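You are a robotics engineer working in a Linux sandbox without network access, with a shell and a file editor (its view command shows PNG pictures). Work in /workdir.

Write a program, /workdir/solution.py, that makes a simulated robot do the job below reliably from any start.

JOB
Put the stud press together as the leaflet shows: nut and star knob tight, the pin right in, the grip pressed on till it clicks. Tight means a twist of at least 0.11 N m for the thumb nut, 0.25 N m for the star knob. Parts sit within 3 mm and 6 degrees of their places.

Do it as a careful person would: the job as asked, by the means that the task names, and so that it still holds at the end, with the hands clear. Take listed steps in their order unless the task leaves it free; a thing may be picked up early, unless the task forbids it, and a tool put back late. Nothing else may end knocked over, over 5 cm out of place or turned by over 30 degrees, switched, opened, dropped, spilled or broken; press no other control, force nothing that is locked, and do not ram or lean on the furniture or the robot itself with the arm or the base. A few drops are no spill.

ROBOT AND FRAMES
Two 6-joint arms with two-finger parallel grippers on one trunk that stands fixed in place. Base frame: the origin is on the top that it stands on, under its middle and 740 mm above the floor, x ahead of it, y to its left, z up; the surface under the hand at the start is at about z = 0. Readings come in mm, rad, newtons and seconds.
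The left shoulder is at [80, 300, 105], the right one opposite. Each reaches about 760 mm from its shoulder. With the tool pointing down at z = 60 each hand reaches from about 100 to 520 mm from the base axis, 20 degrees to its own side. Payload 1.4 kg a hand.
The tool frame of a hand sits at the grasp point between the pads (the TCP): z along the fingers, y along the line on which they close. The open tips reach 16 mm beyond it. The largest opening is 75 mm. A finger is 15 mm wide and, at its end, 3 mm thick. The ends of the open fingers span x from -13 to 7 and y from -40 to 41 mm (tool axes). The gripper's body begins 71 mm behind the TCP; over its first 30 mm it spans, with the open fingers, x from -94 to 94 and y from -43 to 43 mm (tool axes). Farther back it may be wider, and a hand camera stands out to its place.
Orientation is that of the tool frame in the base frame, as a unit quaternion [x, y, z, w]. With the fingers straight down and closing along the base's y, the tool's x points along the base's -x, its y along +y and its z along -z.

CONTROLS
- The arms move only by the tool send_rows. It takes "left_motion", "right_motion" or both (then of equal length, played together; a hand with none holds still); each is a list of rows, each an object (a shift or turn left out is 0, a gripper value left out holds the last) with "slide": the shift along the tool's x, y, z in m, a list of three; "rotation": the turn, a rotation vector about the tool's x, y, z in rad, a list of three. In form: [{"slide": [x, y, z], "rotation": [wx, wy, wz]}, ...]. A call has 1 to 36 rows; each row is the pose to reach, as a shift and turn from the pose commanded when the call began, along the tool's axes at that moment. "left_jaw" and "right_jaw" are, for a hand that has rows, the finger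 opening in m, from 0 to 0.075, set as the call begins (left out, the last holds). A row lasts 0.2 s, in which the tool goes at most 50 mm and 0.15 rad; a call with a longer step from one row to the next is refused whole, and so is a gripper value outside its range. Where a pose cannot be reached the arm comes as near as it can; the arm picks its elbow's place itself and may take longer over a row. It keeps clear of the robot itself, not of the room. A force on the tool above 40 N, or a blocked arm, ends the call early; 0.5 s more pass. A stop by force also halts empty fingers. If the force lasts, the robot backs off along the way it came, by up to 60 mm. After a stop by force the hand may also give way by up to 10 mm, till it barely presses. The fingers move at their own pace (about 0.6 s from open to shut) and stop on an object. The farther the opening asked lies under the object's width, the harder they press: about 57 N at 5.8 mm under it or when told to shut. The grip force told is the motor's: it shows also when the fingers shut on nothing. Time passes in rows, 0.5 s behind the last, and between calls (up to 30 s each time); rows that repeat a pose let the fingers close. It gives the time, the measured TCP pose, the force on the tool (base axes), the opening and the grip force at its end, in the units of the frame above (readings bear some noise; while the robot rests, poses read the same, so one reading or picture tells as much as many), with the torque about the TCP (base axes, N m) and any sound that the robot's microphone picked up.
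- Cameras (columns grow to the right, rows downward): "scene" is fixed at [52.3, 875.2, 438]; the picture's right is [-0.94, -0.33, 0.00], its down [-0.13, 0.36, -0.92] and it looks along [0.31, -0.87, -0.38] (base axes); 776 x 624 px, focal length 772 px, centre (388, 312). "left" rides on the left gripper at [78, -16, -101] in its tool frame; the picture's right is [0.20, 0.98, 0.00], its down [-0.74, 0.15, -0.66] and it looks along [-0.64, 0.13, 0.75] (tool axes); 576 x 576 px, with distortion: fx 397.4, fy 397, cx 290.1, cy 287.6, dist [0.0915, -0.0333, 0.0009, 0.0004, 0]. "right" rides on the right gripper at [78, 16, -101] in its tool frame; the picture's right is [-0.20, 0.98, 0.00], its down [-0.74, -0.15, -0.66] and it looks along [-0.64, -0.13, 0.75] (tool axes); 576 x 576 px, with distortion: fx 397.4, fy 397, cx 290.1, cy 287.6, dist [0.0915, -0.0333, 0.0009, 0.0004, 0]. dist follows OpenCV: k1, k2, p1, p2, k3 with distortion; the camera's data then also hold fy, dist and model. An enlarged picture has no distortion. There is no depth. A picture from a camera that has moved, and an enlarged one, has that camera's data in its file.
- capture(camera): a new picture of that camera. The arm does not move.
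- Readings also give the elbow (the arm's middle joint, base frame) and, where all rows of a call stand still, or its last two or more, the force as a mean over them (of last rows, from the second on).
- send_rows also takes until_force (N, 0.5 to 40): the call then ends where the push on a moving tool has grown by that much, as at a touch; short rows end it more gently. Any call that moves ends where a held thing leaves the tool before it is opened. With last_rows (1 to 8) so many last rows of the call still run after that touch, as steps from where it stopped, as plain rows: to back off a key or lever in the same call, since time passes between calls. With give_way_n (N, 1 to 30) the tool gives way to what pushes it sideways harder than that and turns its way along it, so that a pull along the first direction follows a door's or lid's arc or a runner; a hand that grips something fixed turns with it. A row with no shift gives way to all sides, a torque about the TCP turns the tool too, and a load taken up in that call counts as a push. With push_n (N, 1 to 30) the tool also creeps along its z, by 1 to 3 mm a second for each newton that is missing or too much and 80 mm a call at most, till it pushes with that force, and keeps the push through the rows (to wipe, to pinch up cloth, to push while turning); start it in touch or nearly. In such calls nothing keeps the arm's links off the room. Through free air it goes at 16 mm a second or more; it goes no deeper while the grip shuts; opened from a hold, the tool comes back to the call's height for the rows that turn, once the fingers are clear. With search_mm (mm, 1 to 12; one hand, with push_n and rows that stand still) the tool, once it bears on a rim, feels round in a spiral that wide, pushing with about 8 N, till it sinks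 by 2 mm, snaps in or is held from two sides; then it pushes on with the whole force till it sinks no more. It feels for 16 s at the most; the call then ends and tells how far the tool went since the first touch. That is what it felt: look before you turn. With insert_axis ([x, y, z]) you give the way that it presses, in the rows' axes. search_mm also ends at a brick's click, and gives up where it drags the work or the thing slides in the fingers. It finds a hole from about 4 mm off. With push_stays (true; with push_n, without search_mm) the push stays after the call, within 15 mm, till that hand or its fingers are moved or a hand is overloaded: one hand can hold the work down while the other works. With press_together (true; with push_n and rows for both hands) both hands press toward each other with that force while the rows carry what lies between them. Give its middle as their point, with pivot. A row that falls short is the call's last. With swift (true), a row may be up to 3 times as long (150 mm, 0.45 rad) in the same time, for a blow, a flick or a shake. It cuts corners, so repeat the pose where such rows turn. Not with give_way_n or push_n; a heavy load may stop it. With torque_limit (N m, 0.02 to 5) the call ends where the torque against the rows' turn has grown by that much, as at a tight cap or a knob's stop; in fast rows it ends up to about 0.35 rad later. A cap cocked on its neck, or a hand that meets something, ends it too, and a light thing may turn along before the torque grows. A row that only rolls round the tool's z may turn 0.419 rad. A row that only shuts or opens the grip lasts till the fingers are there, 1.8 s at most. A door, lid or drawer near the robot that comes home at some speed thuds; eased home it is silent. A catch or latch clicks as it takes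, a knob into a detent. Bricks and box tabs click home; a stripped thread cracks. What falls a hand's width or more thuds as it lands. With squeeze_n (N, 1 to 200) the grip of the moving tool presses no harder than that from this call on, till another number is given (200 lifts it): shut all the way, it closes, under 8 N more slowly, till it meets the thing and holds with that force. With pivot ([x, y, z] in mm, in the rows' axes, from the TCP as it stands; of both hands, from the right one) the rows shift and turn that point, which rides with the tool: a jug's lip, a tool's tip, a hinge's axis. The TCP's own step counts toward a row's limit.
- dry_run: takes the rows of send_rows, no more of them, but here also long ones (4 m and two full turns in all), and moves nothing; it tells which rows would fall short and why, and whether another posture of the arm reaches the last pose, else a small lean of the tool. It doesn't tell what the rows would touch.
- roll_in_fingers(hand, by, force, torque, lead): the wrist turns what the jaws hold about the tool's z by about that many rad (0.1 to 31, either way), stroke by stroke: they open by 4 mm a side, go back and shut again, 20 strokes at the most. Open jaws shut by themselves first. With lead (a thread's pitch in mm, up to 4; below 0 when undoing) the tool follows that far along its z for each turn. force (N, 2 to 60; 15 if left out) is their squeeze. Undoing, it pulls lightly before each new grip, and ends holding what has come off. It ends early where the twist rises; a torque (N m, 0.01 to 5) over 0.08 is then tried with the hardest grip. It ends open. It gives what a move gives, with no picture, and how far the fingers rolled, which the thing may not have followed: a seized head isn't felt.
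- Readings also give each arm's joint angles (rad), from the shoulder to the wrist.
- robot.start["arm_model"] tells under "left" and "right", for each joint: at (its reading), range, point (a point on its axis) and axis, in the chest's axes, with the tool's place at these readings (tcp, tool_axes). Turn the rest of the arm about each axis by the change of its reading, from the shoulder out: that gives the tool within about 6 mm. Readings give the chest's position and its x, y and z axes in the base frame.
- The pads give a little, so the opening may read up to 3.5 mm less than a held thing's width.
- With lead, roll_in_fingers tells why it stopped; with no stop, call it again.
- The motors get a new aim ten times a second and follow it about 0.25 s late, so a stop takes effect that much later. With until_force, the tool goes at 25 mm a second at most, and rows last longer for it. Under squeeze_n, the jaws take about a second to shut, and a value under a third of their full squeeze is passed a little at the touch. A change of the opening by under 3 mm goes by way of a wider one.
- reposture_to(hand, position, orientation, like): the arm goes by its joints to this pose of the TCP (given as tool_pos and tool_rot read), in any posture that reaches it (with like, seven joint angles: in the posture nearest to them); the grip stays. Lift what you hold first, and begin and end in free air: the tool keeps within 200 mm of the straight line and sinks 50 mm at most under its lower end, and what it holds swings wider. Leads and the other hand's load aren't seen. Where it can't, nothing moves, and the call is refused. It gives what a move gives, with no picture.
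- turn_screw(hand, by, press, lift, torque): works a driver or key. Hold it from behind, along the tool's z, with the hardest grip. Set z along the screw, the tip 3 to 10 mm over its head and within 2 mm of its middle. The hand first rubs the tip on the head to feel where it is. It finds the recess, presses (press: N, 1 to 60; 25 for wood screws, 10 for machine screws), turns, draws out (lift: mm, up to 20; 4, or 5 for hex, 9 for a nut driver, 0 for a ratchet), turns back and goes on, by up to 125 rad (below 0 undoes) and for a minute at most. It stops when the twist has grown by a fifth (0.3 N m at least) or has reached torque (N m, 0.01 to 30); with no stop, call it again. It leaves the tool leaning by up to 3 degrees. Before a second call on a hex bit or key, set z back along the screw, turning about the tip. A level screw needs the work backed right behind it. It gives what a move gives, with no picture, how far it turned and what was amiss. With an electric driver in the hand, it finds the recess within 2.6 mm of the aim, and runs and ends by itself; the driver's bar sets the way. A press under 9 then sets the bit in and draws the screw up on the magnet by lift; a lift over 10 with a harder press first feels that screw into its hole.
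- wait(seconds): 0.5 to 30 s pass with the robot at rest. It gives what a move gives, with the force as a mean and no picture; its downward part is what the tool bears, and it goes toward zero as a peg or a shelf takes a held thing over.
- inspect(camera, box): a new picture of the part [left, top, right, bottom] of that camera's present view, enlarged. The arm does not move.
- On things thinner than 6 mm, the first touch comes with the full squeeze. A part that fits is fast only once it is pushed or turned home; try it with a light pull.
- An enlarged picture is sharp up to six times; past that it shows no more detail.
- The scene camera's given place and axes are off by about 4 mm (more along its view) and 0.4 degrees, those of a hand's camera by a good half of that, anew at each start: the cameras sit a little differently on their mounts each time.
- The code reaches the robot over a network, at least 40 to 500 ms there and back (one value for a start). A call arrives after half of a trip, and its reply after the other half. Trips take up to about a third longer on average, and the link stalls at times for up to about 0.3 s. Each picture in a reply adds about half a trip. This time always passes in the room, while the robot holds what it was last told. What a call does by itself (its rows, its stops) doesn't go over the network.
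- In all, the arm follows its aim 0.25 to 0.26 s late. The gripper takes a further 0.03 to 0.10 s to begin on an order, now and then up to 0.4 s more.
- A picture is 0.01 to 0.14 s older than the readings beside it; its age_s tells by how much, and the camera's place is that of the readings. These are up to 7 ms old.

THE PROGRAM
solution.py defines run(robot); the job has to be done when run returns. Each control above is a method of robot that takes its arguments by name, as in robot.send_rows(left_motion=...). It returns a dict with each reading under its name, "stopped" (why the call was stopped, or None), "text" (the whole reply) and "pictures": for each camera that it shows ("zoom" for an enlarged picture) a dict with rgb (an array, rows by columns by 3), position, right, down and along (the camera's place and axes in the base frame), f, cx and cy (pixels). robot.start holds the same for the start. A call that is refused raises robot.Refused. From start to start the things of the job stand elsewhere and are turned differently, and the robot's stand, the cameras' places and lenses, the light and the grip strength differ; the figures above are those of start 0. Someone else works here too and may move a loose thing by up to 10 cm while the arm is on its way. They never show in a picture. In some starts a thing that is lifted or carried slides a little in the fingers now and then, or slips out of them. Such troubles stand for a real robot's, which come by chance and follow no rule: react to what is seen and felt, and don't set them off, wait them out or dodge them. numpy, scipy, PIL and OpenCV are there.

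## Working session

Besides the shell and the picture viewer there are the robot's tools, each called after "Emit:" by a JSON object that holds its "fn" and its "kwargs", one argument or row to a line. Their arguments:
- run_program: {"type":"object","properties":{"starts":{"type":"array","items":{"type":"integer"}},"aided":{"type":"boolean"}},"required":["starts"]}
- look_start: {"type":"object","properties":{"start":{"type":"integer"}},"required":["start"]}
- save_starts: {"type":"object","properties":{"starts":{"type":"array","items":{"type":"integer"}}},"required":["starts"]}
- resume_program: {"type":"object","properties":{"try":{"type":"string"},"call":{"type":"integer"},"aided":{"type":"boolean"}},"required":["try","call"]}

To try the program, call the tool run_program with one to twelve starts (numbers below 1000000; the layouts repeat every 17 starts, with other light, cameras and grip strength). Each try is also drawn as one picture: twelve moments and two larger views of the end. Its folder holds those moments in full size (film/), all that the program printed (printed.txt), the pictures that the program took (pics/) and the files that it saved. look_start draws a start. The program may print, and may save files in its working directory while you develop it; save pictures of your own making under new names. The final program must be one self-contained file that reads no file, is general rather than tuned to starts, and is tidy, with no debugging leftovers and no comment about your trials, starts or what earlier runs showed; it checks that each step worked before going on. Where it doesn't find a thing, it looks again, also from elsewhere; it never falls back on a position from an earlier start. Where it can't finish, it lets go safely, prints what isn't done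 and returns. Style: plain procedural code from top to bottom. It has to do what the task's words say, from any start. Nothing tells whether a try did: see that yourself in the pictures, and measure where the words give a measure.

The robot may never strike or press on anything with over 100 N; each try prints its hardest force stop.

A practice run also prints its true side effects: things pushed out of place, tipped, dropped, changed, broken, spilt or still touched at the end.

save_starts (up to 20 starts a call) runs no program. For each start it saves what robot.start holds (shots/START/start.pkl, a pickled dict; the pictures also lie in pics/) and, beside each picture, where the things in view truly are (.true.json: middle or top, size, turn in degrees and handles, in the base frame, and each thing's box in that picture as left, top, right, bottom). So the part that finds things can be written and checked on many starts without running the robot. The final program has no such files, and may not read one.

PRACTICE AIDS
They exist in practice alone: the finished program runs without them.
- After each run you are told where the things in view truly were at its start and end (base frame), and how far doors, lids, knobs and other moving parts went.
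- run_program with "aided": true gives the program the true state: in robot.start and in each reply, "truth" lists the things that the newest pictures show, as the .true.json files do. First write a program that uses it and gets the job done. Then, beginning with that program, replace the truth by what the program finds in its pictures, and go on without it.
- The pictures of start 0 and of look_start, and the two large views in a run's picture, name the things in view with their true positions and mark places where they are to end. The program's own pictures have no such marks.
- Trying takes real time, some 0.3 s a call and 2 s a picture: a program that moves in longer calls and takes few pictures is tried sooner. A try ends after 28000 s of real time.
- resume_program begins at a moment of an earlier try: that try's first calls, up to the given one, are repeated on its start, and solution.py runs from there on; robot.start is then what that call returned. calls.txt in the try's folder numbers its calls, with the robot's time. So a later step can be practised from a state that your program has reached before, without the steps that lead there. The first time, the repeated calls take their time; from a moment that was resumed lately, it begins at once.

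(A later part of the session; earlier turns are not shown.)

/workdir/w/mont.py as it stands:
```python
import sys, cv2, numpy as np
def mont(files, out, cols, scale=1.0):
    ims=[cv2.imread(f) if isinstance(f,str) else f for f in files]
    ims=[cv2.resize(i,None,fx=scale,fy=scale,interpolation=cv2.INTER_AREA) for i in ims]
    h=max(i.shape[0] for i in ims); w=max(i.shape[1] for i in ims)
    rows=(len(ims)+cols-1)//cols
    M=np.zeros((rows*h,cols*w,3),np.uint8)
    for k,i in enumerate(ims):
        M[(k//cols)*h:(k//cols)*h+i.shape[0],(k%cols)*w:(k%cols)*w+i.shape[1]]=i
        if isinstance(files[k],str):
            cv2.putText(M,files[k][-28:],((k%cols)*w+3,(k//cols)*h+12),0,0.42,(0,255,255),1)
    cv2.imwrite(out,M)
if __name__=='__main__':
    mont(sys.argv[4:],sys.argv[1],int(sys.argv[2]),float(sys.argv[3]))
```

```bash
cd /workdir; ls runs runs/003*/pics | head -20; cat runs/003*/log.txt
```

```text
runs:
002_start3
003_start1

runs/003_start1/pics:
000_left.json
000_left.png
000_right.json
000_right.png
000_scene.json
000_scene.png
049_right.json
049_right.png
050_zoom.json
050_zoom.png
051_zoom.json
051_zoom.png
/workdir/runs/003_start1 3.13.15 (main, Aug  5 2026, 12:25:43) [GCC 15.3.0] 2
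start 0.0 0.0 [398.1, -297.7, 123.4] [0.001, 1.0, 0.0, -0.01] [0.1, 0.1, 0.5] [0.005, 0.452, 0.0, 1.279, 1.431, 1.571, 0.007] None
t: 0.8
left_tool_pos: [397.1, 297.1, 128.0]
left_tool_rot: [0.0, 1.0, -0.001, -0.012]
left_ft_force: [0.0, 0.5, -0.1]
left_mean force: [-0.29, -0.18, 0.0]
left_torque: [0.0, 0.02, 0.01]
left_finger_gap: 75.0
left_grip_force: 0.0
left_joint angles: [0.007, 0.456, 0.0, 1.257, 1.454, 1.569, 0.007]
left_elbow: [195.9, 298.9, 341.9]
right_tool_pos: [398.1, -297.5, 123.4]
right_tool_rot: [0.001, 1.0, 0.0, -0.01]
right_ft_force: [-0.5, 1.0, 0.6]
right_mean force: [-0.19, -0.04, -0.08]
right_torque: [-0.02, -0.01, 0.0]
right_finger_gap: 75.0
right_grip_force: 0.1
right_joint angles: [0.007, 0.452, 0.0, 1.279, 1.431, 1.571, 0.007]
right_elbow: [195.0, -299.0, 343.1]
right joints allow a turn about the tool's z of: [2.094, -2.094]
chest position: [-0.1, -0.0, 104.9]
chest axes: [[1.0, 0.0, 0.0], [0.0, 1.0, 0.0], [0.0, 0.0, 1.0]] ['stopped', 'text', 't', 'left_tool_pos', 'left_tool_rot', 'left_ft_force', 'left_mean force', 'left_torque', 'left_finger_gap', 'left_grip_force', 'left_joint angles', 'left_elbow', 'right_tool_pos', 'right_tool_rot', 'right_ft_force', 'right_mean force', 'right_torque', 'right_finger_gap', 'right_grip_force', 'right_joint angles', 'right_elbow', "right joints allow a turn about the tool's z of", 'chest position', 'chest axes', 'pictures'] []
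still 0.3 0.8 [398.1, -297.5, 123.4] [0.001, 1.0, 0.0, -0.01] [-0.5, 1.0, 0.6] [0.007, 0.452, 0.0, 1.279, 1.431, 1.571, 0.007] None
t: 2.1
left_tool_pos: [397.1, 297.1, 128.0]
left_tool_rot: [0.0, 1.0, -0.001, -0.012]
left_ft_force: [-0.5, 0.0, -0.1]
left_mean force: [0.01, -0.16, 0.01]
left_torque: [-0.01, -0.01, 0.02]
left_finger_gap: 75.0
left_grip_force: 0.1
left_joint angles: [0.007, 0.456, 0.0, 1.257, 1.454, 1.569, 0.007]
left_elbow: [195.9, 298.9, 341.9]
right_tool_pos: [398.1, -297.6, 123.4]
right_tool_rot: [0.001, 1.0, 0.0, -0.01]
right_ft_force: [-0.3, 0.7, -0.6]
right_mean force: [-0.3, 0.04, -0.14]
right_torque: [0.01, -0.01, -0.04]
right_finger_gap: 75.0
right_grip_force: 0.1
right_joint angles: [0.007, 0.452, 0.0, 1.279, 1.431, 1.571, 0.007]
right_elbow: [195.0, -299.0, 343.1]
right joints allow a turn about the tool's z of: [2.094, -2.094]
chest position: [-0.1, -0.0, 104.9]
chest axes: [[1.0, 0.0, 0.0], [0.0, 1.0, 0.0], [0.0, 0.0, 1.0]] ['stopped', 'text', 't', 'left_tool_pos', 'left_tool_rot', 'left_ft_force', 'left_mean force', 'left_torque', 'left_finger_gap', 'left_grip_force', 'left_joint angles', 'left_elbow', 'right_tool_pos', 'right_tool_rot', 'right_ft_force', 'right_mean force', 'right_torque', 'right_finger_gap', 'right_grip_force', 'right_joint angles', 'right_elbow', "right joints allow a turn about the tool's z of", 'chest position', 'chest axes', 'pictures'] []
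still 0.7 2.1 [398.1, -297.6, 123.4] [0.001, 1.0, 0.0, -0.01] [-0.3, 0.7, -0.6] [0.007, 0.452, 0.0, 1.279, 1.431, 1.571, 0.007] None
up 1.0 3.1 [397.5, -297.5, 148.3] [0.001, 1.0, 0.0, -0.008] [-3.1, -0.5, -1.4] [0.007, 0.461, 0.0, 1.164, 1.531, 1.571, 0.009] None
t: 4.7
left_tool_pos: [397.1, 297.1, 128.0]
left_tool_rot: [0.0, 1.0, -0.001, -0.012]
left_ft_force: [0.1, 0.3, 0.5]
left_mean force: [0.06, -0.05, -0.11]
left_torque: [-0.02, 0.0, -0.01]
left_finger_gap: 75.0
left_grip_force: 0.1
left_joint angles: [0.007, 0.456, 0.0, 1.257, 1.454, 1.569, 0.007]
left_elbow: [195.9, 298.9, 341.9]
right_tool_pos: [397.7, -297.3, 148.3]
right_tool_rot: [0.001, 1.0, 0.0, -0.008]
right_ft_force: [-1.2, -0.2, -0.4]
right_mean force: [-1.85, 0.01, -0.51]
right_torque: [-0.03, -0.01, -0.01]
right_finger_gap: 75.0
right_grip_force: 0.1
right_joint angles: [0.007, 0.461, 0.0, 1.166, 1.531, 1.571, 0.009]
right_elbow: [196.9, -299.1, 340.9]
chest position: [-0.1, -0.0, 104.9]
chest axes: [[1.0, 0.0, 0.0], [0.0, 1.0, 0.0], [0.0, 0.0, 1.0]] ['stopped', 'text', 't', 'left_tool_pos', 'left_tool_rot', 'left_ft_force', 'left_mean force', 'left_torque', 'left_finger_gap', 'left_grip_force', 'left_joint angles', 'left_elbow', 'right_tool_pos', 'right_tool_rot', 'right_ft_force', 'right_mean force', 'right_torque', 'right_finger_gap', 'right_grip_force', 'right_joint angles', 'right_elbow', 'chest position', 'chest axes', 'pictures'] []
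wait 1.5 4.7 [397.7, -297.3, 148.3] [0.001, 1.0, 0.0, -0.008] [-1.2, -0.2, -0.4] [0.007, 0.461, 0.0, 1.166, 1.531, 1.571, 0.009] None
wait 2.4 8.3 [397.7, -297.3, 148.3] [0.001, 1.0, 0.0, -0.008] [-0.6, -0.7, -0.9] [0.007, 0.461, 0.0, 1.164, 1.531, 1.571, 0.009] None
step [1, 0, 0] 3.0 9.2 [397.7, -297.0, 148.4] [0.0, 1.0, 0.0, -0.007] [0.7, 0.6, 0.5] [0.009, 0.461, 0.0, 1.164, 1.531, 1.571, 0.009] None
step [1, 0, 0] 3.2 10.0 [397.0, -296.7, 147.5] [0.0, 1.0, 0.0, -0.01] [3.2, -0.7, 0.8] [0.009, 0.461, 0.0, 1.169, 1.531, 1.571, 0.009] None
step [1, 0, 0] 3.5 10.8 [396.2, -296.9, 146.8] [0.0, 1.0, 0.0, -0.012] [1.2, 0.4, -0.2] [0.009, 0.461, 0.0, 1.173, 1.531, 1.571, 0.009] None
step [1, 0, 0] 3.8 11.7 [394.1, -297.4, 146.2] [0.001, 1.0, 0.0, -0.013] [1.1, -0.2, 0.1] [0.007, 0.454, 0.0, 1.185, 1.529, 1.571, 0.009] None
step [1, 0, 0] 4.1 12.5 [393.7, -297.4, 146.9] [0.001, 1.0, 0.0, -0.012] [1.2, -0.3, -0.1] [0.007, 0.452, 0.0, 1.185, 1.529, 1.571, 0.009] None
step [1, 0, 0] 4.4 13.3 [391.9, -297.5, 146.9] [0.001, 1.0, 0.0, -0.012] [2.4, 0.5, 1.1] [0.007, 0.443, 0.0, 1.199, 1.525, 1.571, 0.009] None
step [-1, 0, 0] 4.7 14.2 [391.9, -298.0, 146.7] [0.001, 1.0, 0.0, -0.013] [0.0, -0.1, -0.1] [0.005, 0.445, 0.0, 1.199, 1.525, 1.571, 0.007] None
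step [-1, 0, 0] 5.2 15.0 [392.7, -297.9, 148.3] [0.001, 1.0, 0.0, -0.011] [-1.1, -0.6, -0.7] [0.005, 0.445, 0.0, 1.19, 1.529, 1.571, 0.007] None
step [-1, 0, 0] 5.5 15.8 [393.2, -297.9, 147.9] [0.001, 1.0, 0.0, -0.01] [-0.9, 0.9, -0.7] [0.005, 0.445, 0.0, 1.19, 1.525, 1.571, 0.007] None
step [-1, 0, 0] 5.9 16.6 [395.5, -298.3, 148.6] [0.001, 1.0, 0.0, -0.009] [-1.2, 0.3, -1.0] [0.003, 0.454, 0.0, 1.175, 1.531, 1.571, 0.007] None
step [-1, 0, 0] 6.1 17.5 [395.6, -298.3, 148.6] [0.001, 1.0, 0.0, -0.009] [-0.7, -0.2, -0.4] [0.003, 0.454, 0.0, 1.175, 1.531, 1.571, 0.007] None
step [-1, 0, 0] 6.4 18.3 [397.3, -297.9, 149.1] [0.001, 1.0, 0.0, -0.008] [-1.0, 0.0, -1.1] [0.005, 0.461, 0.0, 1.162, 1.534, 1.571, 0.007] None
step [0, 1, 0] 6.7 19.1 [397.2, -297.3, 149.0] [0.001, 1.0, 0.0, -0.008] [0.5, 1.1, -0.9] [0.007, 0.459, 0.0, 1.164, 1.534, 1.571, 0.009] None
step [0, 1, 0] 7.0 20.0 [397.2, -296.8, 149.0] [0.001, 1.0, 0.0, -0.008] [-0.7, -0.3, 0.4] [0.009, 0.459, 0.0, 1.164, 1.534, 1.571, 0.01] None
step [0, 1, 0] 7.6 20.8 [397.4, -295.3, 148.9] [0.002, 1.0, 0.0, -0.008] [1.7, -0.2, 0.0] [0.012, 0.461, 0.0, 1.164, 1.532, 1.571, 0.016] None
step [0, 1, 0] 7.9 21.6 [397.4, -294.3, 148.9] [0.001, 1.0, 0.0, -0.008] [-1.1, -0.2, -1.1] [0.014, 0.461, 0.0, 1.164, 1.534, 1.571, 0.016] None
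step [0, 1, 0] 8.2 22.5 [397.3, -293.8, 149.0] [0.001, 1.0, 0.0, -0.008] [0.0, 0.1, 0.6] [0.016, 0.461, 0.0, 1.164, 1.534, 1.571, 0.017] None
step [0, 1, 0] 8.5 23.3 [397.3, -293.7, 149.0] [0.001, 1.0, 0.0, -0.008] [0.1, -0.4, 0.3] [0.016, 0.461, 0.0, 1.164, 1.532, 1.571, 0.019] None
step [0, -1, 0] 8.8 24.1 [397.3, -293.7, 149.0] [0.001, 1.0, 0.0, -0.008] [-1.1, -0.1, -0.1] [0.016, 0.461, 0.0, 1.164, 1.534, 1.571, 0.019] None
step [0, -1, 0] 9.1 25.1 [397.2, -294.7, 148.9] [0.003, 1.0, 0.0, -0.009] [-0.4, 0.6, -0.5] [0.014, 0.461, 0.0, 1.164, 1.534, 1.571, 0.017] None
step [0, -1, 0] 9.6 25.9 [397.6, -294.9, 148.8] [0.002, 1.0, 0.0, -0.008] [0.3, 0.2, -0.2] [0.014, 0.461, 0.0, 1.164, 1.532, 1.571, 0.017] None
step [0, -1, 0] 9.9 26.9 [397.0, -295.9, 147.8] [0.002, 1.0, 0.0, -0.01] [-3.6, 1.2, -1.6] [0.01, 0.461, 0.0, 1.168, 1.532, 1.571, 0.014] None
step [0, -1, 0] 10.2 27.8 [397.1, -295.7, 147.9] [0.002, 1.0, 0.0, -0.009] [-1.0, 0.3, 0.0] [0.012, 0.461, 0.0, 1.168, 1.532, 1.571, 0.014] None
step [0, -1, 0] 10.5 28.6 [397.1, -297.2, 148.2] [0.002, 1.0, 0.0, -0.009] [0.9, -0.1, 0.3] [0.007, 0.461, 0.0, 1.168, 1.532, 1.571, 0.01] None
step [0, 0, 1] 10.7 29.4 [397.0, -297.2, 148.1] [0.002, 1.0, 0.0, -0.009] [0.5, -0.3, -0.4] [0.007, 0.461, 0.0, 1.168, 1.532, 1.571, 0.01] None
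step [0, 0, 1] 11.0 30.3 [397.5, -297.2, 147.8] [0.002, 1.0, 0.0, -0.008] [0.9, 0.2, 0.4] [0.007, 0.461, 0.0, 1.168, 1.529, 1.571, 0.01] None
step [0, 0, 1] 11.5 31.1 [397.8, -296.9, 146.6] [0.002, 1.0, 0.0, -0.008] [1.0, 0.7, 0.6] [0.007, 0.461, 0.0, 1.173, 1.524, 1.571, 0.01] None
step [0, 0, 1] 11.8 31.9 [396.7, -296.9, 143.9] [0.002, 1.0, 0.0, -0.011] [-1.5, 0.7, -1.1] [0.009, 0.461, 0.0, 1.185, 1.518, 1.571, 0.01] None
step [0, 0, 1] 12.1 32.8 [397.2, -296.7, 142.1] [0.002, 1.0, 0.0, -0.01] [-2.9, -0.4, -0.9] [0.009, 0.461, 0.0, 1.192, 1.511, 1.571, 0.01] None
step [0, 0, 1] 12.3 33.6 [397.7, -296.9, 141.9] [0.002, 1.0, 0.0, -0.01] [0.7, 0.1, 0.9] [0.007, 0.459, 0.0, 1.194, 1.508, 1.571, 0.01] None
step [0, 0, -1] 12.6 34.4 [396.9, -296.9, 141.6] [0.001, 1.0, 0.0, -0.011] [-3.8, 1.2, -2.5] [0.007, 0.461, 0.0, 1.196, 1.51, 1.571, 0.009] None
step [0, 0, -1] 12.9 35.3 [397.1, -297.1, 141.6] [0.001, 1.0, 0.0, -0.011] [-0.7, 0.1, 0.3] [0.007, 0.459, 0.0, 1.196, 1.51, 1.571, 0.009] None
step [0, 0, -1] 13.2 36.1 [398.3, -297.6, 144.4] [0.002, 1.0, 0.0, -0.008] [-2.0, 0.9, -0.6] [0.005, 0.461, 0.0, 1.182, 1.515, 1.571, 0.009] None
step [0, 0, -1] 13.7 36.9 [397.9, -297.8, 145.7] [0.002, 1.0, 0.0, -0.008] [-3.9, 0.7, -1.3] [0.005, 0.461, 0.0, 1.176, 1.52, 1.571, 0.009] None
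step [0, 0, -1] 14.0 37.8 [398.1, -297.2, 147.3] [0.001, 1.0, 0.0, -0.007] [-0.6, 0.1, 0.4] [0.007, 0.459, 0.0, 1.169, 1.525, 1.571, 0.009] None
step [0, 0, -1] 14.3 38.6 [397.8, -297.1, 147.4] [0.001, 1.0, 0.0, -0.007] [-0.6, 0.3, -0.5] [0.007, 0.459, 0.0, 1.169, 1.527, 1.571, 0.009] None
{'stopped': None, 'text': 'right hand would fall short: row 1 (row 1: joint 4 at its end (1 is at the shoulder); short by 396.0 mm and 0.0 rad; no clear posture reaches the last pose from here)', 'right hand would fall short': 'row 1 (row 1: joint 4 at its end (1 is at the shoulder); short by 396.0 mm and 0.0 rad; no clear posture reaches the last pose from here)', 'pictures': {}}
taken ['stopped', 'text', 'taken', 'pictures'] 15.002422094345093
2.02 times; it has an f, cx and cy of its own ['stopped', 'text', '2.02 times; it has an f, cx and cy of its own', 'pictures'] (576, 576, 3) 15.518085479736328
2.02 times; it has an f, cx and cy of its own ['stopped', 'text', '2.02 times; it has an f, cx and cy of its own', 'pictures'] (576, 576, 3) 16.040008544921875
down 17.0 41.7 [397.6, -298.0, 12.6] [0.003, 1.0, -0.001, 0.005] [0.1, 0.8, 22.7] [0.005, 0.48, 0.0, 1.677, 0.972, 1.573, 0.01] None
t: 43.5
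left_tool_pos: [397.1, 296.7, 128.1]
left_tool_rot: [0.001, 1.0, -0.001, -0.012]
left_ft_force: [-1.2, -0.3, -0.6]
left_torque: [-0.01, 0.0, 0.01]
left_finger_gap: 75.0
left_grip_force: 0.1
left_joint angles: [0.009, 0.456, 0.0, 1.257, 1.454, 1.569, 0.007]
left_elbow: [195.9, 298.9, 341.9]
right_tool_pos: [387.6, -297.6, 15.6]
right_tool_rot: [0.002, 1.0, -0.001, -0.017]
right_ft_force: [-0.1, -0.7, 4.0]
right_torque: [-0.02, -0.04, -0.03]
right_finger_gap: 0.0
right_grip_force: 40.9
right_joint angles: [0.007, 0.48, 0.0, 1.676, 1.021, 1.573, 0.01]
right_elbow: [202.2, -299.0, 338.9]
right joints allow a turn about the tool's z of: [2.094, -2.094]
chest position: [-0.1, -0.0, 104.9]
chest axes: [[1.0, 0.0, 0.0001], [0.0, 1.0, -0.0001], [-0.0001, 0.0001, 1.0]]
stopped in row 6 (right hand): the force on the tool changed by as much as was asked; the commanded pose now lies on the row's line, as far along as the tool got ['stopped', 'text', 't', 'left_tool_pos', 'left_tool_rot', 'left_ft_force', 'left_torque', 'left_finger_gap', 'left_grip_force', 'left_joint angles', 'left_elbow', 'right_tool_pos', 'right_tool_rot', 'right_ft_force', 'right_torque', 'right_finger_gap', 'right_grip_force', 'right_joint angles', 'right_elbow', "right joints allow a turn about the tool's z of", 'chest position', 'chest axes', 'stopped in row 6 (right hand)', 'pictures'] []
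touch 17.9 43.5 [387.6, -297.6, 15.6] [0.002, 1.0, -0.001, -0.017] [-0.1, -0.7, 4.0] [0.007, 0.48, 0.0, 1.676, 1.021, 1.573, 0.01] stopped in row 6 (right hand): the force on the tool changed by as much as was asked; the commanded pose now lies on the row's line, as far along as the tool got
still 19.1 44.7 [387.7, -297.5, 15.6] [0.002, 1.0, -0.001, -0.019] [-1.8, -0.6, 1.9] [0.007, 0.485, 0.0, 1.669, 1.028, 1.573, 0.01] None
press 19.6 45.9 [387.7, -297.3, 15.5] [0.002, 1.0, -0.001, -0.02] [-2.5, 0.5, 2.4] [0.007, 0.487, 0.0, 1.667, 1.028, 1.573, 0.01] None
press 20.1 47.2 [387.7, -297.5, 15.5] [0.002, 1.0, -0.001, -0.02] [-1.1, -0.7, 2.9] [0.007, 0.487, 0.0, 1.667, 1.028, 1.573, 0.01] None
press 20.7 48.4 [387.7, -297.6, 15.3] [0.003, 1.0, -0.001, -0.02] [-0.8, 0.6, 4.6] [0.007, 0.487, 0.0, 1.667, 1.026, 1.573, 0.01] None
press 21.2 49.6 [387.8, -297.5, 15.2] [0.002, 1.0, -0.001, -0.02] [-1.7, 0.4, 4.8] [0.007, 0.487, 0.0, 1.667, 1.026, 1.573, 0.01] None
press 21.6 50.9 [387.8, -297.6, 15.1] [0.003, 1.0, -0.001, -0.02] [-1.2, 0.2, 6.7] [0.007, 0.487, 0.0, 1.667, 1.026, 1.573, 0.01] None
press 22.0 52.1 [387.6, -297.2, 14.8] [0.002, 1.0, -0.001, -0.02] [-0.1, -0.6, 8.5] [0.007, 0.487, 0.0, 1.669, 1.026, 1.573, 0.01] None
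up 22.4 53.3 [393.3, -297.4, 28.5] [0.002, 1.0, -0.001, -0.011] [-0.1, -0.3, -0.2] [0.007, 0.476, 0.0, 1.623, 1.065, 1.573, 0.01] None
t: 57.0
left_tool_pos: [397.2, 297.1, 128.1]
left_tool_rot: [0.0, 1.0, -0.001, -0.012]
left_ft_force: [-1.1, 0.4, 0.0]
left_mean force: [-0.23, -0.19, -0.12]
left_torque: [0.0, -0.03, 0.0]
left_finger_gap: 75.0
left_grip_force: 0.0
left_joint angles: [0.007, 0.456, 0.0, 1.257, 1.454, 1.569, 0.007]
left_elbow: [195.9, 298.9, 341.9]
right_tool_pos: [395.7, -297.7, 15.1]
right_tool_rot: [0.001, 1.0, -0.001, -0.005]
right_ft_force: [1.6, -0.3, 4.7]
right_mean force: [0.67, 0.14, 3.81]
right_torque: [0.0, 0.0, -0.01]
right_finger_gap: 0.0
right_grip_force: 40.6
right_joint angles: [0.007, 0.489, 0.0, 1.658, 1.005, 1.573, 0.01]
right_elbow: [204.0, -299.2, 338.0]
right joints allow a turn about the tool's z of: [2.094, -2.094]
chest position: [-0.1, -0.0, 104.9]
chest axes: [[1.0, 0.0, 0.0001], [0.0, 1.0, -0.0001], [-0.0001, 0.0001, 1.0]] ['stopped', 'text', 't', 'left_tool_pos', 'left_tool_rot', 'left_ft_force', 'left_mean force', 'left_torque', 'left_finger_gap', 'left_grip_force', 'left_joint angles', 'left_elbow', 'right_tool_pos', 'right_tool_rot', 'right_ft_force', 'right_mean force', 'right_torque', 'right_finger_gap', 'right_grip_force', 'right_joint angles', 'right_elbow', "right joints allow a turn about the tool's z of", 'chest position', 'chest axes', 'pictures'] []
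push 24.0 57.0 [395.7, -297.7, 15.1] [0.001, 1.0, -0.001, -0.005] [1.6, -0.3, 4.7] [0.007, 0.489, 0.0, 1.658, 1.005, 1.573, 0.01] None
still 24.4 58.2 [395.7, -297.7, 15.1] [0.001, 1.0, -0.001, -0.005] [1.8, 1.0, 5.2] [0.007, 0.489, 0.0, 1.658, 1.005, 1.573, 0.01] None
t: 75.2
left_tool_pos: [397.2, 297.1, 128.2]
left_tool_rot: [0.0, 1.0, -0.001, -0.012]
left_ft_force: [0.2, 0.2, 0.0]
left_mean force: [-0.02, 0.01, -0.1]
left_torque: [0.02, -0.02, -0.04]
left_finger_gap: 75.0
left_grip_force: 0.1
left_joint angles: [0.007, 0.456, 0.0, 1.257, 1.454, 1.569, 0.007]
left_elbow: [195.9, 298.9, 341.9]
right_tool_pos: [396.2, -298.3, 14.4]
right_tool_rot: [0.004, 1.0, -0.002, -0.01]
right_ft_force: [-1.2, 0.7, 8.3]
right_mean force: [-0.34, 0.19, 9.12]
right_torque: [-0.04, -0.01, -0.02]
right_finger_gap: 0.0
right_grip_force: 40.6
right_joint angles: [0.005, 0.501, 0.0, 1.644, 1.018, 1.574, 0.014]
right_elbow: [207.1, -299.0, 337.0]
right joints allow a turn about the tool's z of: [2.094, -2.094]
the right tool went since the first touch: [0.2, 0.0, 0.1]
chest position: [-0.1, -0.0, 104.9]
chest axes: [[1.0, 0.0, 0.0001], [0.0, 1.0, -0.0001], [-0.0001, 0.0001, 1.0]] ['stopped', 'text', 't', 'left_tool_pos', 'left_tool_rot', 'left_ft_force', 'left_mean force', 'left_torque', 'left_finger_gap', 'left_grip_force', 'left_joint angles', 'left_elbow', 'right_tool_pos', 'right_tool_rot', 'right_ft_force', 'right_mean force', 'right_torque', 'right_finger_gap', 'right_grip_force', 'right_joint angles', 'right_elbow', "right joints allow a turn about the tool's z of", 'the right tool went since the first touch', 'chest position', 'chest axes', 'pictures'] []
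search 31.8 75.2 [396.2, -298.3, 14.4] [0.004, 1.0, -0.002, -0.01] [-1.2, 0.7, 8.3] [0.005, 0.501, 0.0, 1.644, 1.018, 1.574, 0.014] None
up 33.3 77.6 [400.7, -298.3, 84.1] [0.003, 1.0, -0.001, -0.013] [-0.5, -0.2, 0.4] [0.005, 0.469, 0.0, 1.41, 1.288, 1.573, 0.009] None
```

```bash
cd /workdir
cat > w/kin.py <<'E'
import numpy as np
from scipy.spatial.transform import Rotation as Rot
J=[0,1,3,4,5,6]
def rot(v):
    v=np.asarray(v,float); a=np.linalg.norm(v)
    if a<1e-12: return np.eye(3)
    x,y,z=v/a; K=np.array([[0,-z,y],[z,0,-x],[-y,x,0]])
    return np.eye(3)+np.sin(a)*K+(1-np.cos(a))*K@K
def logr(R): return Rot.from_matrix(R).as_rotvec()
def pose(p=(0,0,0),R=None):
    T=np.eye(4); T[:3,3]=p
    if R is not None: T[:3,:3]=R
    return T
def inv(T): return pose(-T[:3,:3].T@T[:3,3],T[:3,:3].T)
def armmodel(start,h):
    m=start['arm_model'][h]; c=np.array(start['chest position'])
    ax=np.array(m['axis'])[J]; ax/=np.linalg.norm(ax,axis=1)[:,None]
    return dict(at=np.array(m['at'])[J],rng=np.array(m['range'])[J],pt=np.array(m['point'])[J]+c,ax=ax,
                T0=pose(np.array(m['tcp'])+c,Rot.from_matrix(np.array(m['tool_axes']).T).as_matrix()))
def fk(m,q,full=False):
    T=np.eye(4); P=[];A=[];Ts=[]
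    for i in range(6):
        P.append(T[:3,:3]@m['pt'][i]+T[:3,3]); A.append(T[:3,:3]@m['ax'][i])
        R=rot(m['ax'][i]*(q[i]-m['at'][i]))
        T=T@pose(m['pt'][i]-R@m['pt'][i],R); Ts.append(T)
    T=T@m['T0']
    return (T,np.array(P),np.array(A),Ts) if full else T
def ik(m,T,q):
    q=np.array(q,float)
    for it in range(60):
        C,P,A,_=fk(m,q,True)
        e=np.r_[(T[:3,3]-C[:3,3])/200,logr(T[:3,:3]@C[:3,:3].T)]
        if np.abs(e).max()<1e-5: return q
        Jm=np.r_[np.cross(A,C[:3,3]-P).T/200,A.T]
        d=np.linalg.solve(Jm.T@Jm+1e-4*np.eye(6),Jm.T@e)
        q+=d*min(1,0.4/np.abs(d).max())
    return None
def read(r,h): return pose(r[h+'_tool_pos'],Rot.from_quat(r[h+'_tool_rot']).as_matrix())
def joints(r,h): return np.array(r[h+'_joint angles'])[J]
DOWN=np.diag([-1.,1,-1])
E
cat > solution.py <<'E'
import sys,pickle; sys.path.insert(0,'/workdir/w')
from kin import *
def run(robot):
    S=robot.start; rng=np.random.default_rng(1)
    M={h:armmodel(S,h) for h in('left','right')}
    cmd={h:joints(S,h) for h in M}
    log=[]
    def go(h,q,**k):
        T0=fk(M[h],cmd[h]); n=int(np.abs(q-cmd[h]).sum()/0.14)+2
        r=None
        qs=[cmd[h]+(q-cmd[h])*(i+1)/n for i in range(n)]
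        for a in range(0,n,30):
            rows=[]
            for qq in qs[a:a+30]:
                D=inv(T0)@fk(M[h],qq); rows.append(dict(slide=list(D[:3,3]/1000),rotation=list(logr(D[:3,:3]))))
            T0=fk(M[h],qq)
            r=robot.send_rows(**{h+'_motion':rows+[rows[-1]]*2},**k)
        cmd[h]=q
        return r
    for h,s in(('left',1),('right',-1)):
        q=cmd[h].copy(); q[1]=-0.2;q[2]=1.5;q[3]=1.3
        go(h,q); q=q.copy(); q[1]=-0.7; q[2]=1.9; go(h,q)
    for y in range(0,624,150):
        for x in range(0,776,190):
            if x<700 and y<550: robot.inspect(camera='scene',box=[x,y,x+200,y+161])
    for h,s in(('right',-1),('left',1)):
        home=cmd[h].copy(); n=0
        while n<36:
            p=np.array([rng.uniform(180,380),s*rng.uniform(30,330),rng.uniform(170,260)])
            az=np.arctan2(p[1]-s*300,p[0]-60)
            R=rot([0,0,az])@rot([rng.uniform(-.5,.5),-rng.uniform(0,.6),0])@rot([0,0,rng.uniform(-1.8,1.8)])@DOWN
            q=ik(M[h],pose(p,R),M[h]['at'])
            if q is None or (q<M[h]['rng'][:,0]+.03).any() or (q>M[h]['rng'][:,1]-.03).any(): continue
            if min(fk(M[h],cmd[h]+(q-cmd[h])*t)[2,3] for t in np.linspace(0,1,10))<165: continue
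            r=go(h,q); n+=1
            pic=robot.capture(camera=h)['pictures'][h]
            log.append((h,q,r,pic))
        go(h,home)
    pickle.dump((S,log),open('log.pkl','wb'))
E
```

```text
(no output)
```

Emit:
{"fn": "run_program", "kwargs": {
  "starts": [5,9,11]
}}

```text
start 5: the program ran to its end; ended at 381 s after 170 calls; force stops 0; side effects: none; picture: runs/004_start5/film.png
truly, at the start (base frame, mm): lower die middle [348.0, 278.0, 37.0], turned -82.0 degrees; edge guide middle [176.0, 95.0, 10.0], turned 106.0 degrees; press head middle [236.0, -43.0, 48.0], turned -42.0 degrees; return spring middle [440.0, 168.0, 13.0], turned 163.0 degrees; press ram middle [355.0, 233.0, 58.0], turned -82.0 degrees; press lever middle [354.0, -230.0, 16.0], turned 9.0 degrees; pivot pin middle [434.0, 68.0, 22.0], turned -97.0 degrees; thumb nut middle [276.0, 190.0, 12.0], turned -17.0 degrees; star knob middle [268.0, 118.0, 13.0], turned -107.0 degrees; lever grip middle [409.0, -212.0, 23.0], turned 9.0 degrees; parts block middle [355.0, 233.0, 18.0], turned -82.0 degrees; lever rest middle [380.0, -216.0, 9.0], turned -81.0 degrees; letter s type middle [375.0, 483.0, 24.0], turned -90.0 degrees; type stick middle [375.0, 525.0, 9.0], turned -90.0 degrees; press leaflet middle [624.0, 17.0, 133.0], turned -91.0 degrees
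truly, at the end (base frame, mm): lower die middle [348.0, 278.0, 37.0], turned -82.0 degrees; edge guide middle [176.0, 95.0, 10.0], turned 106.0 degrees; press head middle [236.0, -43.0, 48.0], turned -42.0 degrees; return spring middle [440.0, 168.0, 13.0], turned 163.0 degrees; press ram middle [355.0, 233.0, 58.0], turned -82.0 degrees; press lever middle [354.0, -230.0, 16.0], turned 9.0 degrees; pivot pin middle [434.0, 68.0, 22.0], turned -97.0 degrees; thumb nut middle [276.0, 190.0, 12.0], turned -17.0 degrees; star knob middle [268.0, 118.0, 13.0], turned -107.0 degrees; lever grip middle [409.0, -212.0, 23.0], turned 9.0 degrees; parts block middle [355.0, 233.0, 18.0], turned -82.0 degrees; lever rest middle [380.0, -216.0, 9.0], turned -81.0 degrees; letter s type middle [375.0, 483.0, 24.0], turned -90.0 degrees; figure four type middle [375.0, 525.0, 24.0], turned 90.0 degrees; type stick middle [375.0, 525.0, 9.0], turned -90.0 degrees; letter t type middle [375.0, 567.0, 24.0], turned -90.0 degrees

start 9: the program ran to its end; ended at 383 s after 170 calls; force stops 0; side effects: none; picture: runs/004_start9/film.png
truly, at the start (base frame, mm): lower die middle [404.0, 212.0, 37.0], turned -102.0 degrees; edge guide middle [205.0, -61.0, 10.0], turned 83.0 degrees; press head middle [466.0, -262.0, 48.0], turned -114.0 degrees; return spring middle [427.0, -90.0, 13.0], turned 139.0 degrees; press ram middle [394.0, 168.0, 58.0], turned -102.0 degrees; press lever middle [200.0, -239.0, 16.0], turned -19.0 degrees; pivot pin middle [246.0, 98.0, 22.0], turned 115.0 degrees; thumb nut middle [245.0, 163.0, 12.0], turned 74.0 degrees; star knob middle [193.0, 13.0, 13.0], turned -165.0 degrees; lever grip middle [258.0, -249.0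, 23.0], turned -19.0 degrees; parts block middle [394.0, 168.0, 18.0], turned -102.0 degrees; letter s type middle [375.0, 433.0, 24.0], turned -90.0 degrees; figure four type middle [375.0, 475.0, 24.0], turned 90.0 degrees; lever rest middle [229.0, -239.0, 9.0], turned -109.0 degrees; type stick middle [375.0, 475.0, 9.0], turned -90.0 degrees; letter l type middle [280.0, 475.0, 24.0], turned -90.0 degrees
truly, at the end (base frame, mm): lower die middle [404.0, 212.0, 37.0], turned -102.0 degrees; edge guide middle [205.0, -61.0, 10.0], turned 83.0 degrees; press head middle [466.0, -262.0, 48.0], turned -114.0 degrees; return spring middle [427.0, -90.0, 13.0], turned 139.0 degrees; press ram middle [394.0, 168.0, 58.0], turned -102.0 degrees; press lever middle [200.0, -239.0, 16.0], turned -19.0 degrees; pivot pin middle [246.0, 98.0, 22.0], turned 115.0 degrees; thumb nut middle [245.0, 163.0, 12.0], turned 74.0 degrees; star knob middle [193.0, 13.0, 13.0], turned -165.0 degrees; lever grip middle [258.0, -249.0, 23.0], turned -19.0 degrees; lever rest middle [229.0, -239.0, 9.0], turned -109.0 degrees; letter l type middle [280.0, 475.0, 24.0], turned -90.0 degrees; letter s type middle [375.0, 433.0, 24.0], turned -90.0 degrees; type stick middle [280.0, 475.0, 9.0], turned -90.0 degrees; parts block middle [394.0, 168.0, 18.0], turned -102.0 degrees; letter z type middle [280.0, 517.0, 24.0], turned -90.0 degrees

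start 11: the program ran to its end; ended at 453 s after 170 calls; force stops 0; side effects: none; picture: runs/004_start11/film.png
truly, at the start (base frame, mm): lower die middle [366.0, 229.0, 37.0], turned -83.0 degrees; edge guide middle [444.0, -77.0, 10.0], turned -88.0 degrees; press head middle [433.0, -272.0, 48.0], turned 130.0 degrees; return spring middle [108.0, 101.0, 13.0], turned -20.0 degrees; press ram middle [371.0, 185.0, 58.0], turned -83.0 degrees; press lever middle [168.0, -151.0, 16.0], turned -13.0 degrees; pivot pin middle [403.0, 71.0, 22.0], turned 44.0 degrees; thumb nut middle [317.0, 78.0, 12.0], turned 84.0 degrees; star knob middle [215.0, 33.0, 13.0], turned -146.0 degrees; lever grip middle [226.0, -156.0, 23.0], turned -13.0 degrees; parts block middle [371.0, 185.0, 18.0], turned -83.0 degrees; letter s type middle [375.0, 433.0, 24.0], turned -90.0 degrees; figure four type middle [375.0, 475.0, 24.0], turned 90.0 degrees; type stick middle [375.0, 475.0, 9.0], turned -90.0 degrees; type stick middle [280.0, 475.0, 9.0], turned -90.0 degrees; letter t type middle [375.0, 517.0, 24.0], turned -90.0 degrees
truly, at the end (base frame, mm): lower die middle [366.0, 229.0, 37.0], turned -83.0 degrees; edge guide middle [444.0, -77.0, 10.0], turned -88.0 degrees; press head middle [433.0, -272.0, 48.0], turned 130.0 degrees; return spring middle [108.0, 101.0, 13.0], turned -20.0 degrees; press ram middle [371.0, 185.0, 58.0], turned -83.0 degrees; press lever middle [168.0, -151.0, 16.0], turned -13.0 degrees; pivot pin middle [403.0, 71.0, 22.0], turned 44.0 degrees; thumb nut middle [317.0, 78.0, 12.0], turned 84.0 degrees; star knob middle [215.0, 33.0, 13.0], turned -146.0 degrees; lever grip middle [226.0, -156.0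, 23.0], turned -13.0 degrees; lever rest middle [197.0, -149.0, 9.0], turned -103.0 degrees; letter l type middle [280.0, 475.0, 24.0], turned -90.0 degrees; parts block middle [371.0, 185.0, 18.0], turned -83.0 degrees; type stick middle [280.0, 475.0, 9.0], turned -90.0 degrees; letter s type middle [375.0, 433.0, 24.0], turned -90.0 degrees; figure four type middle [375.0, 475.0, 24.0], turned 90.0 degrees
```

```bash
cd /workdir; ls runs; python3 w/mont.py w/m.png 4 0.8 $(ls runs/004*/pics/*right.png | head -9 | tail -8) $(ls runs/004*/pics/*left.png | tail -4)
```

```text
002_start3
003_start1
004_start11
004_start5
004_start9
```

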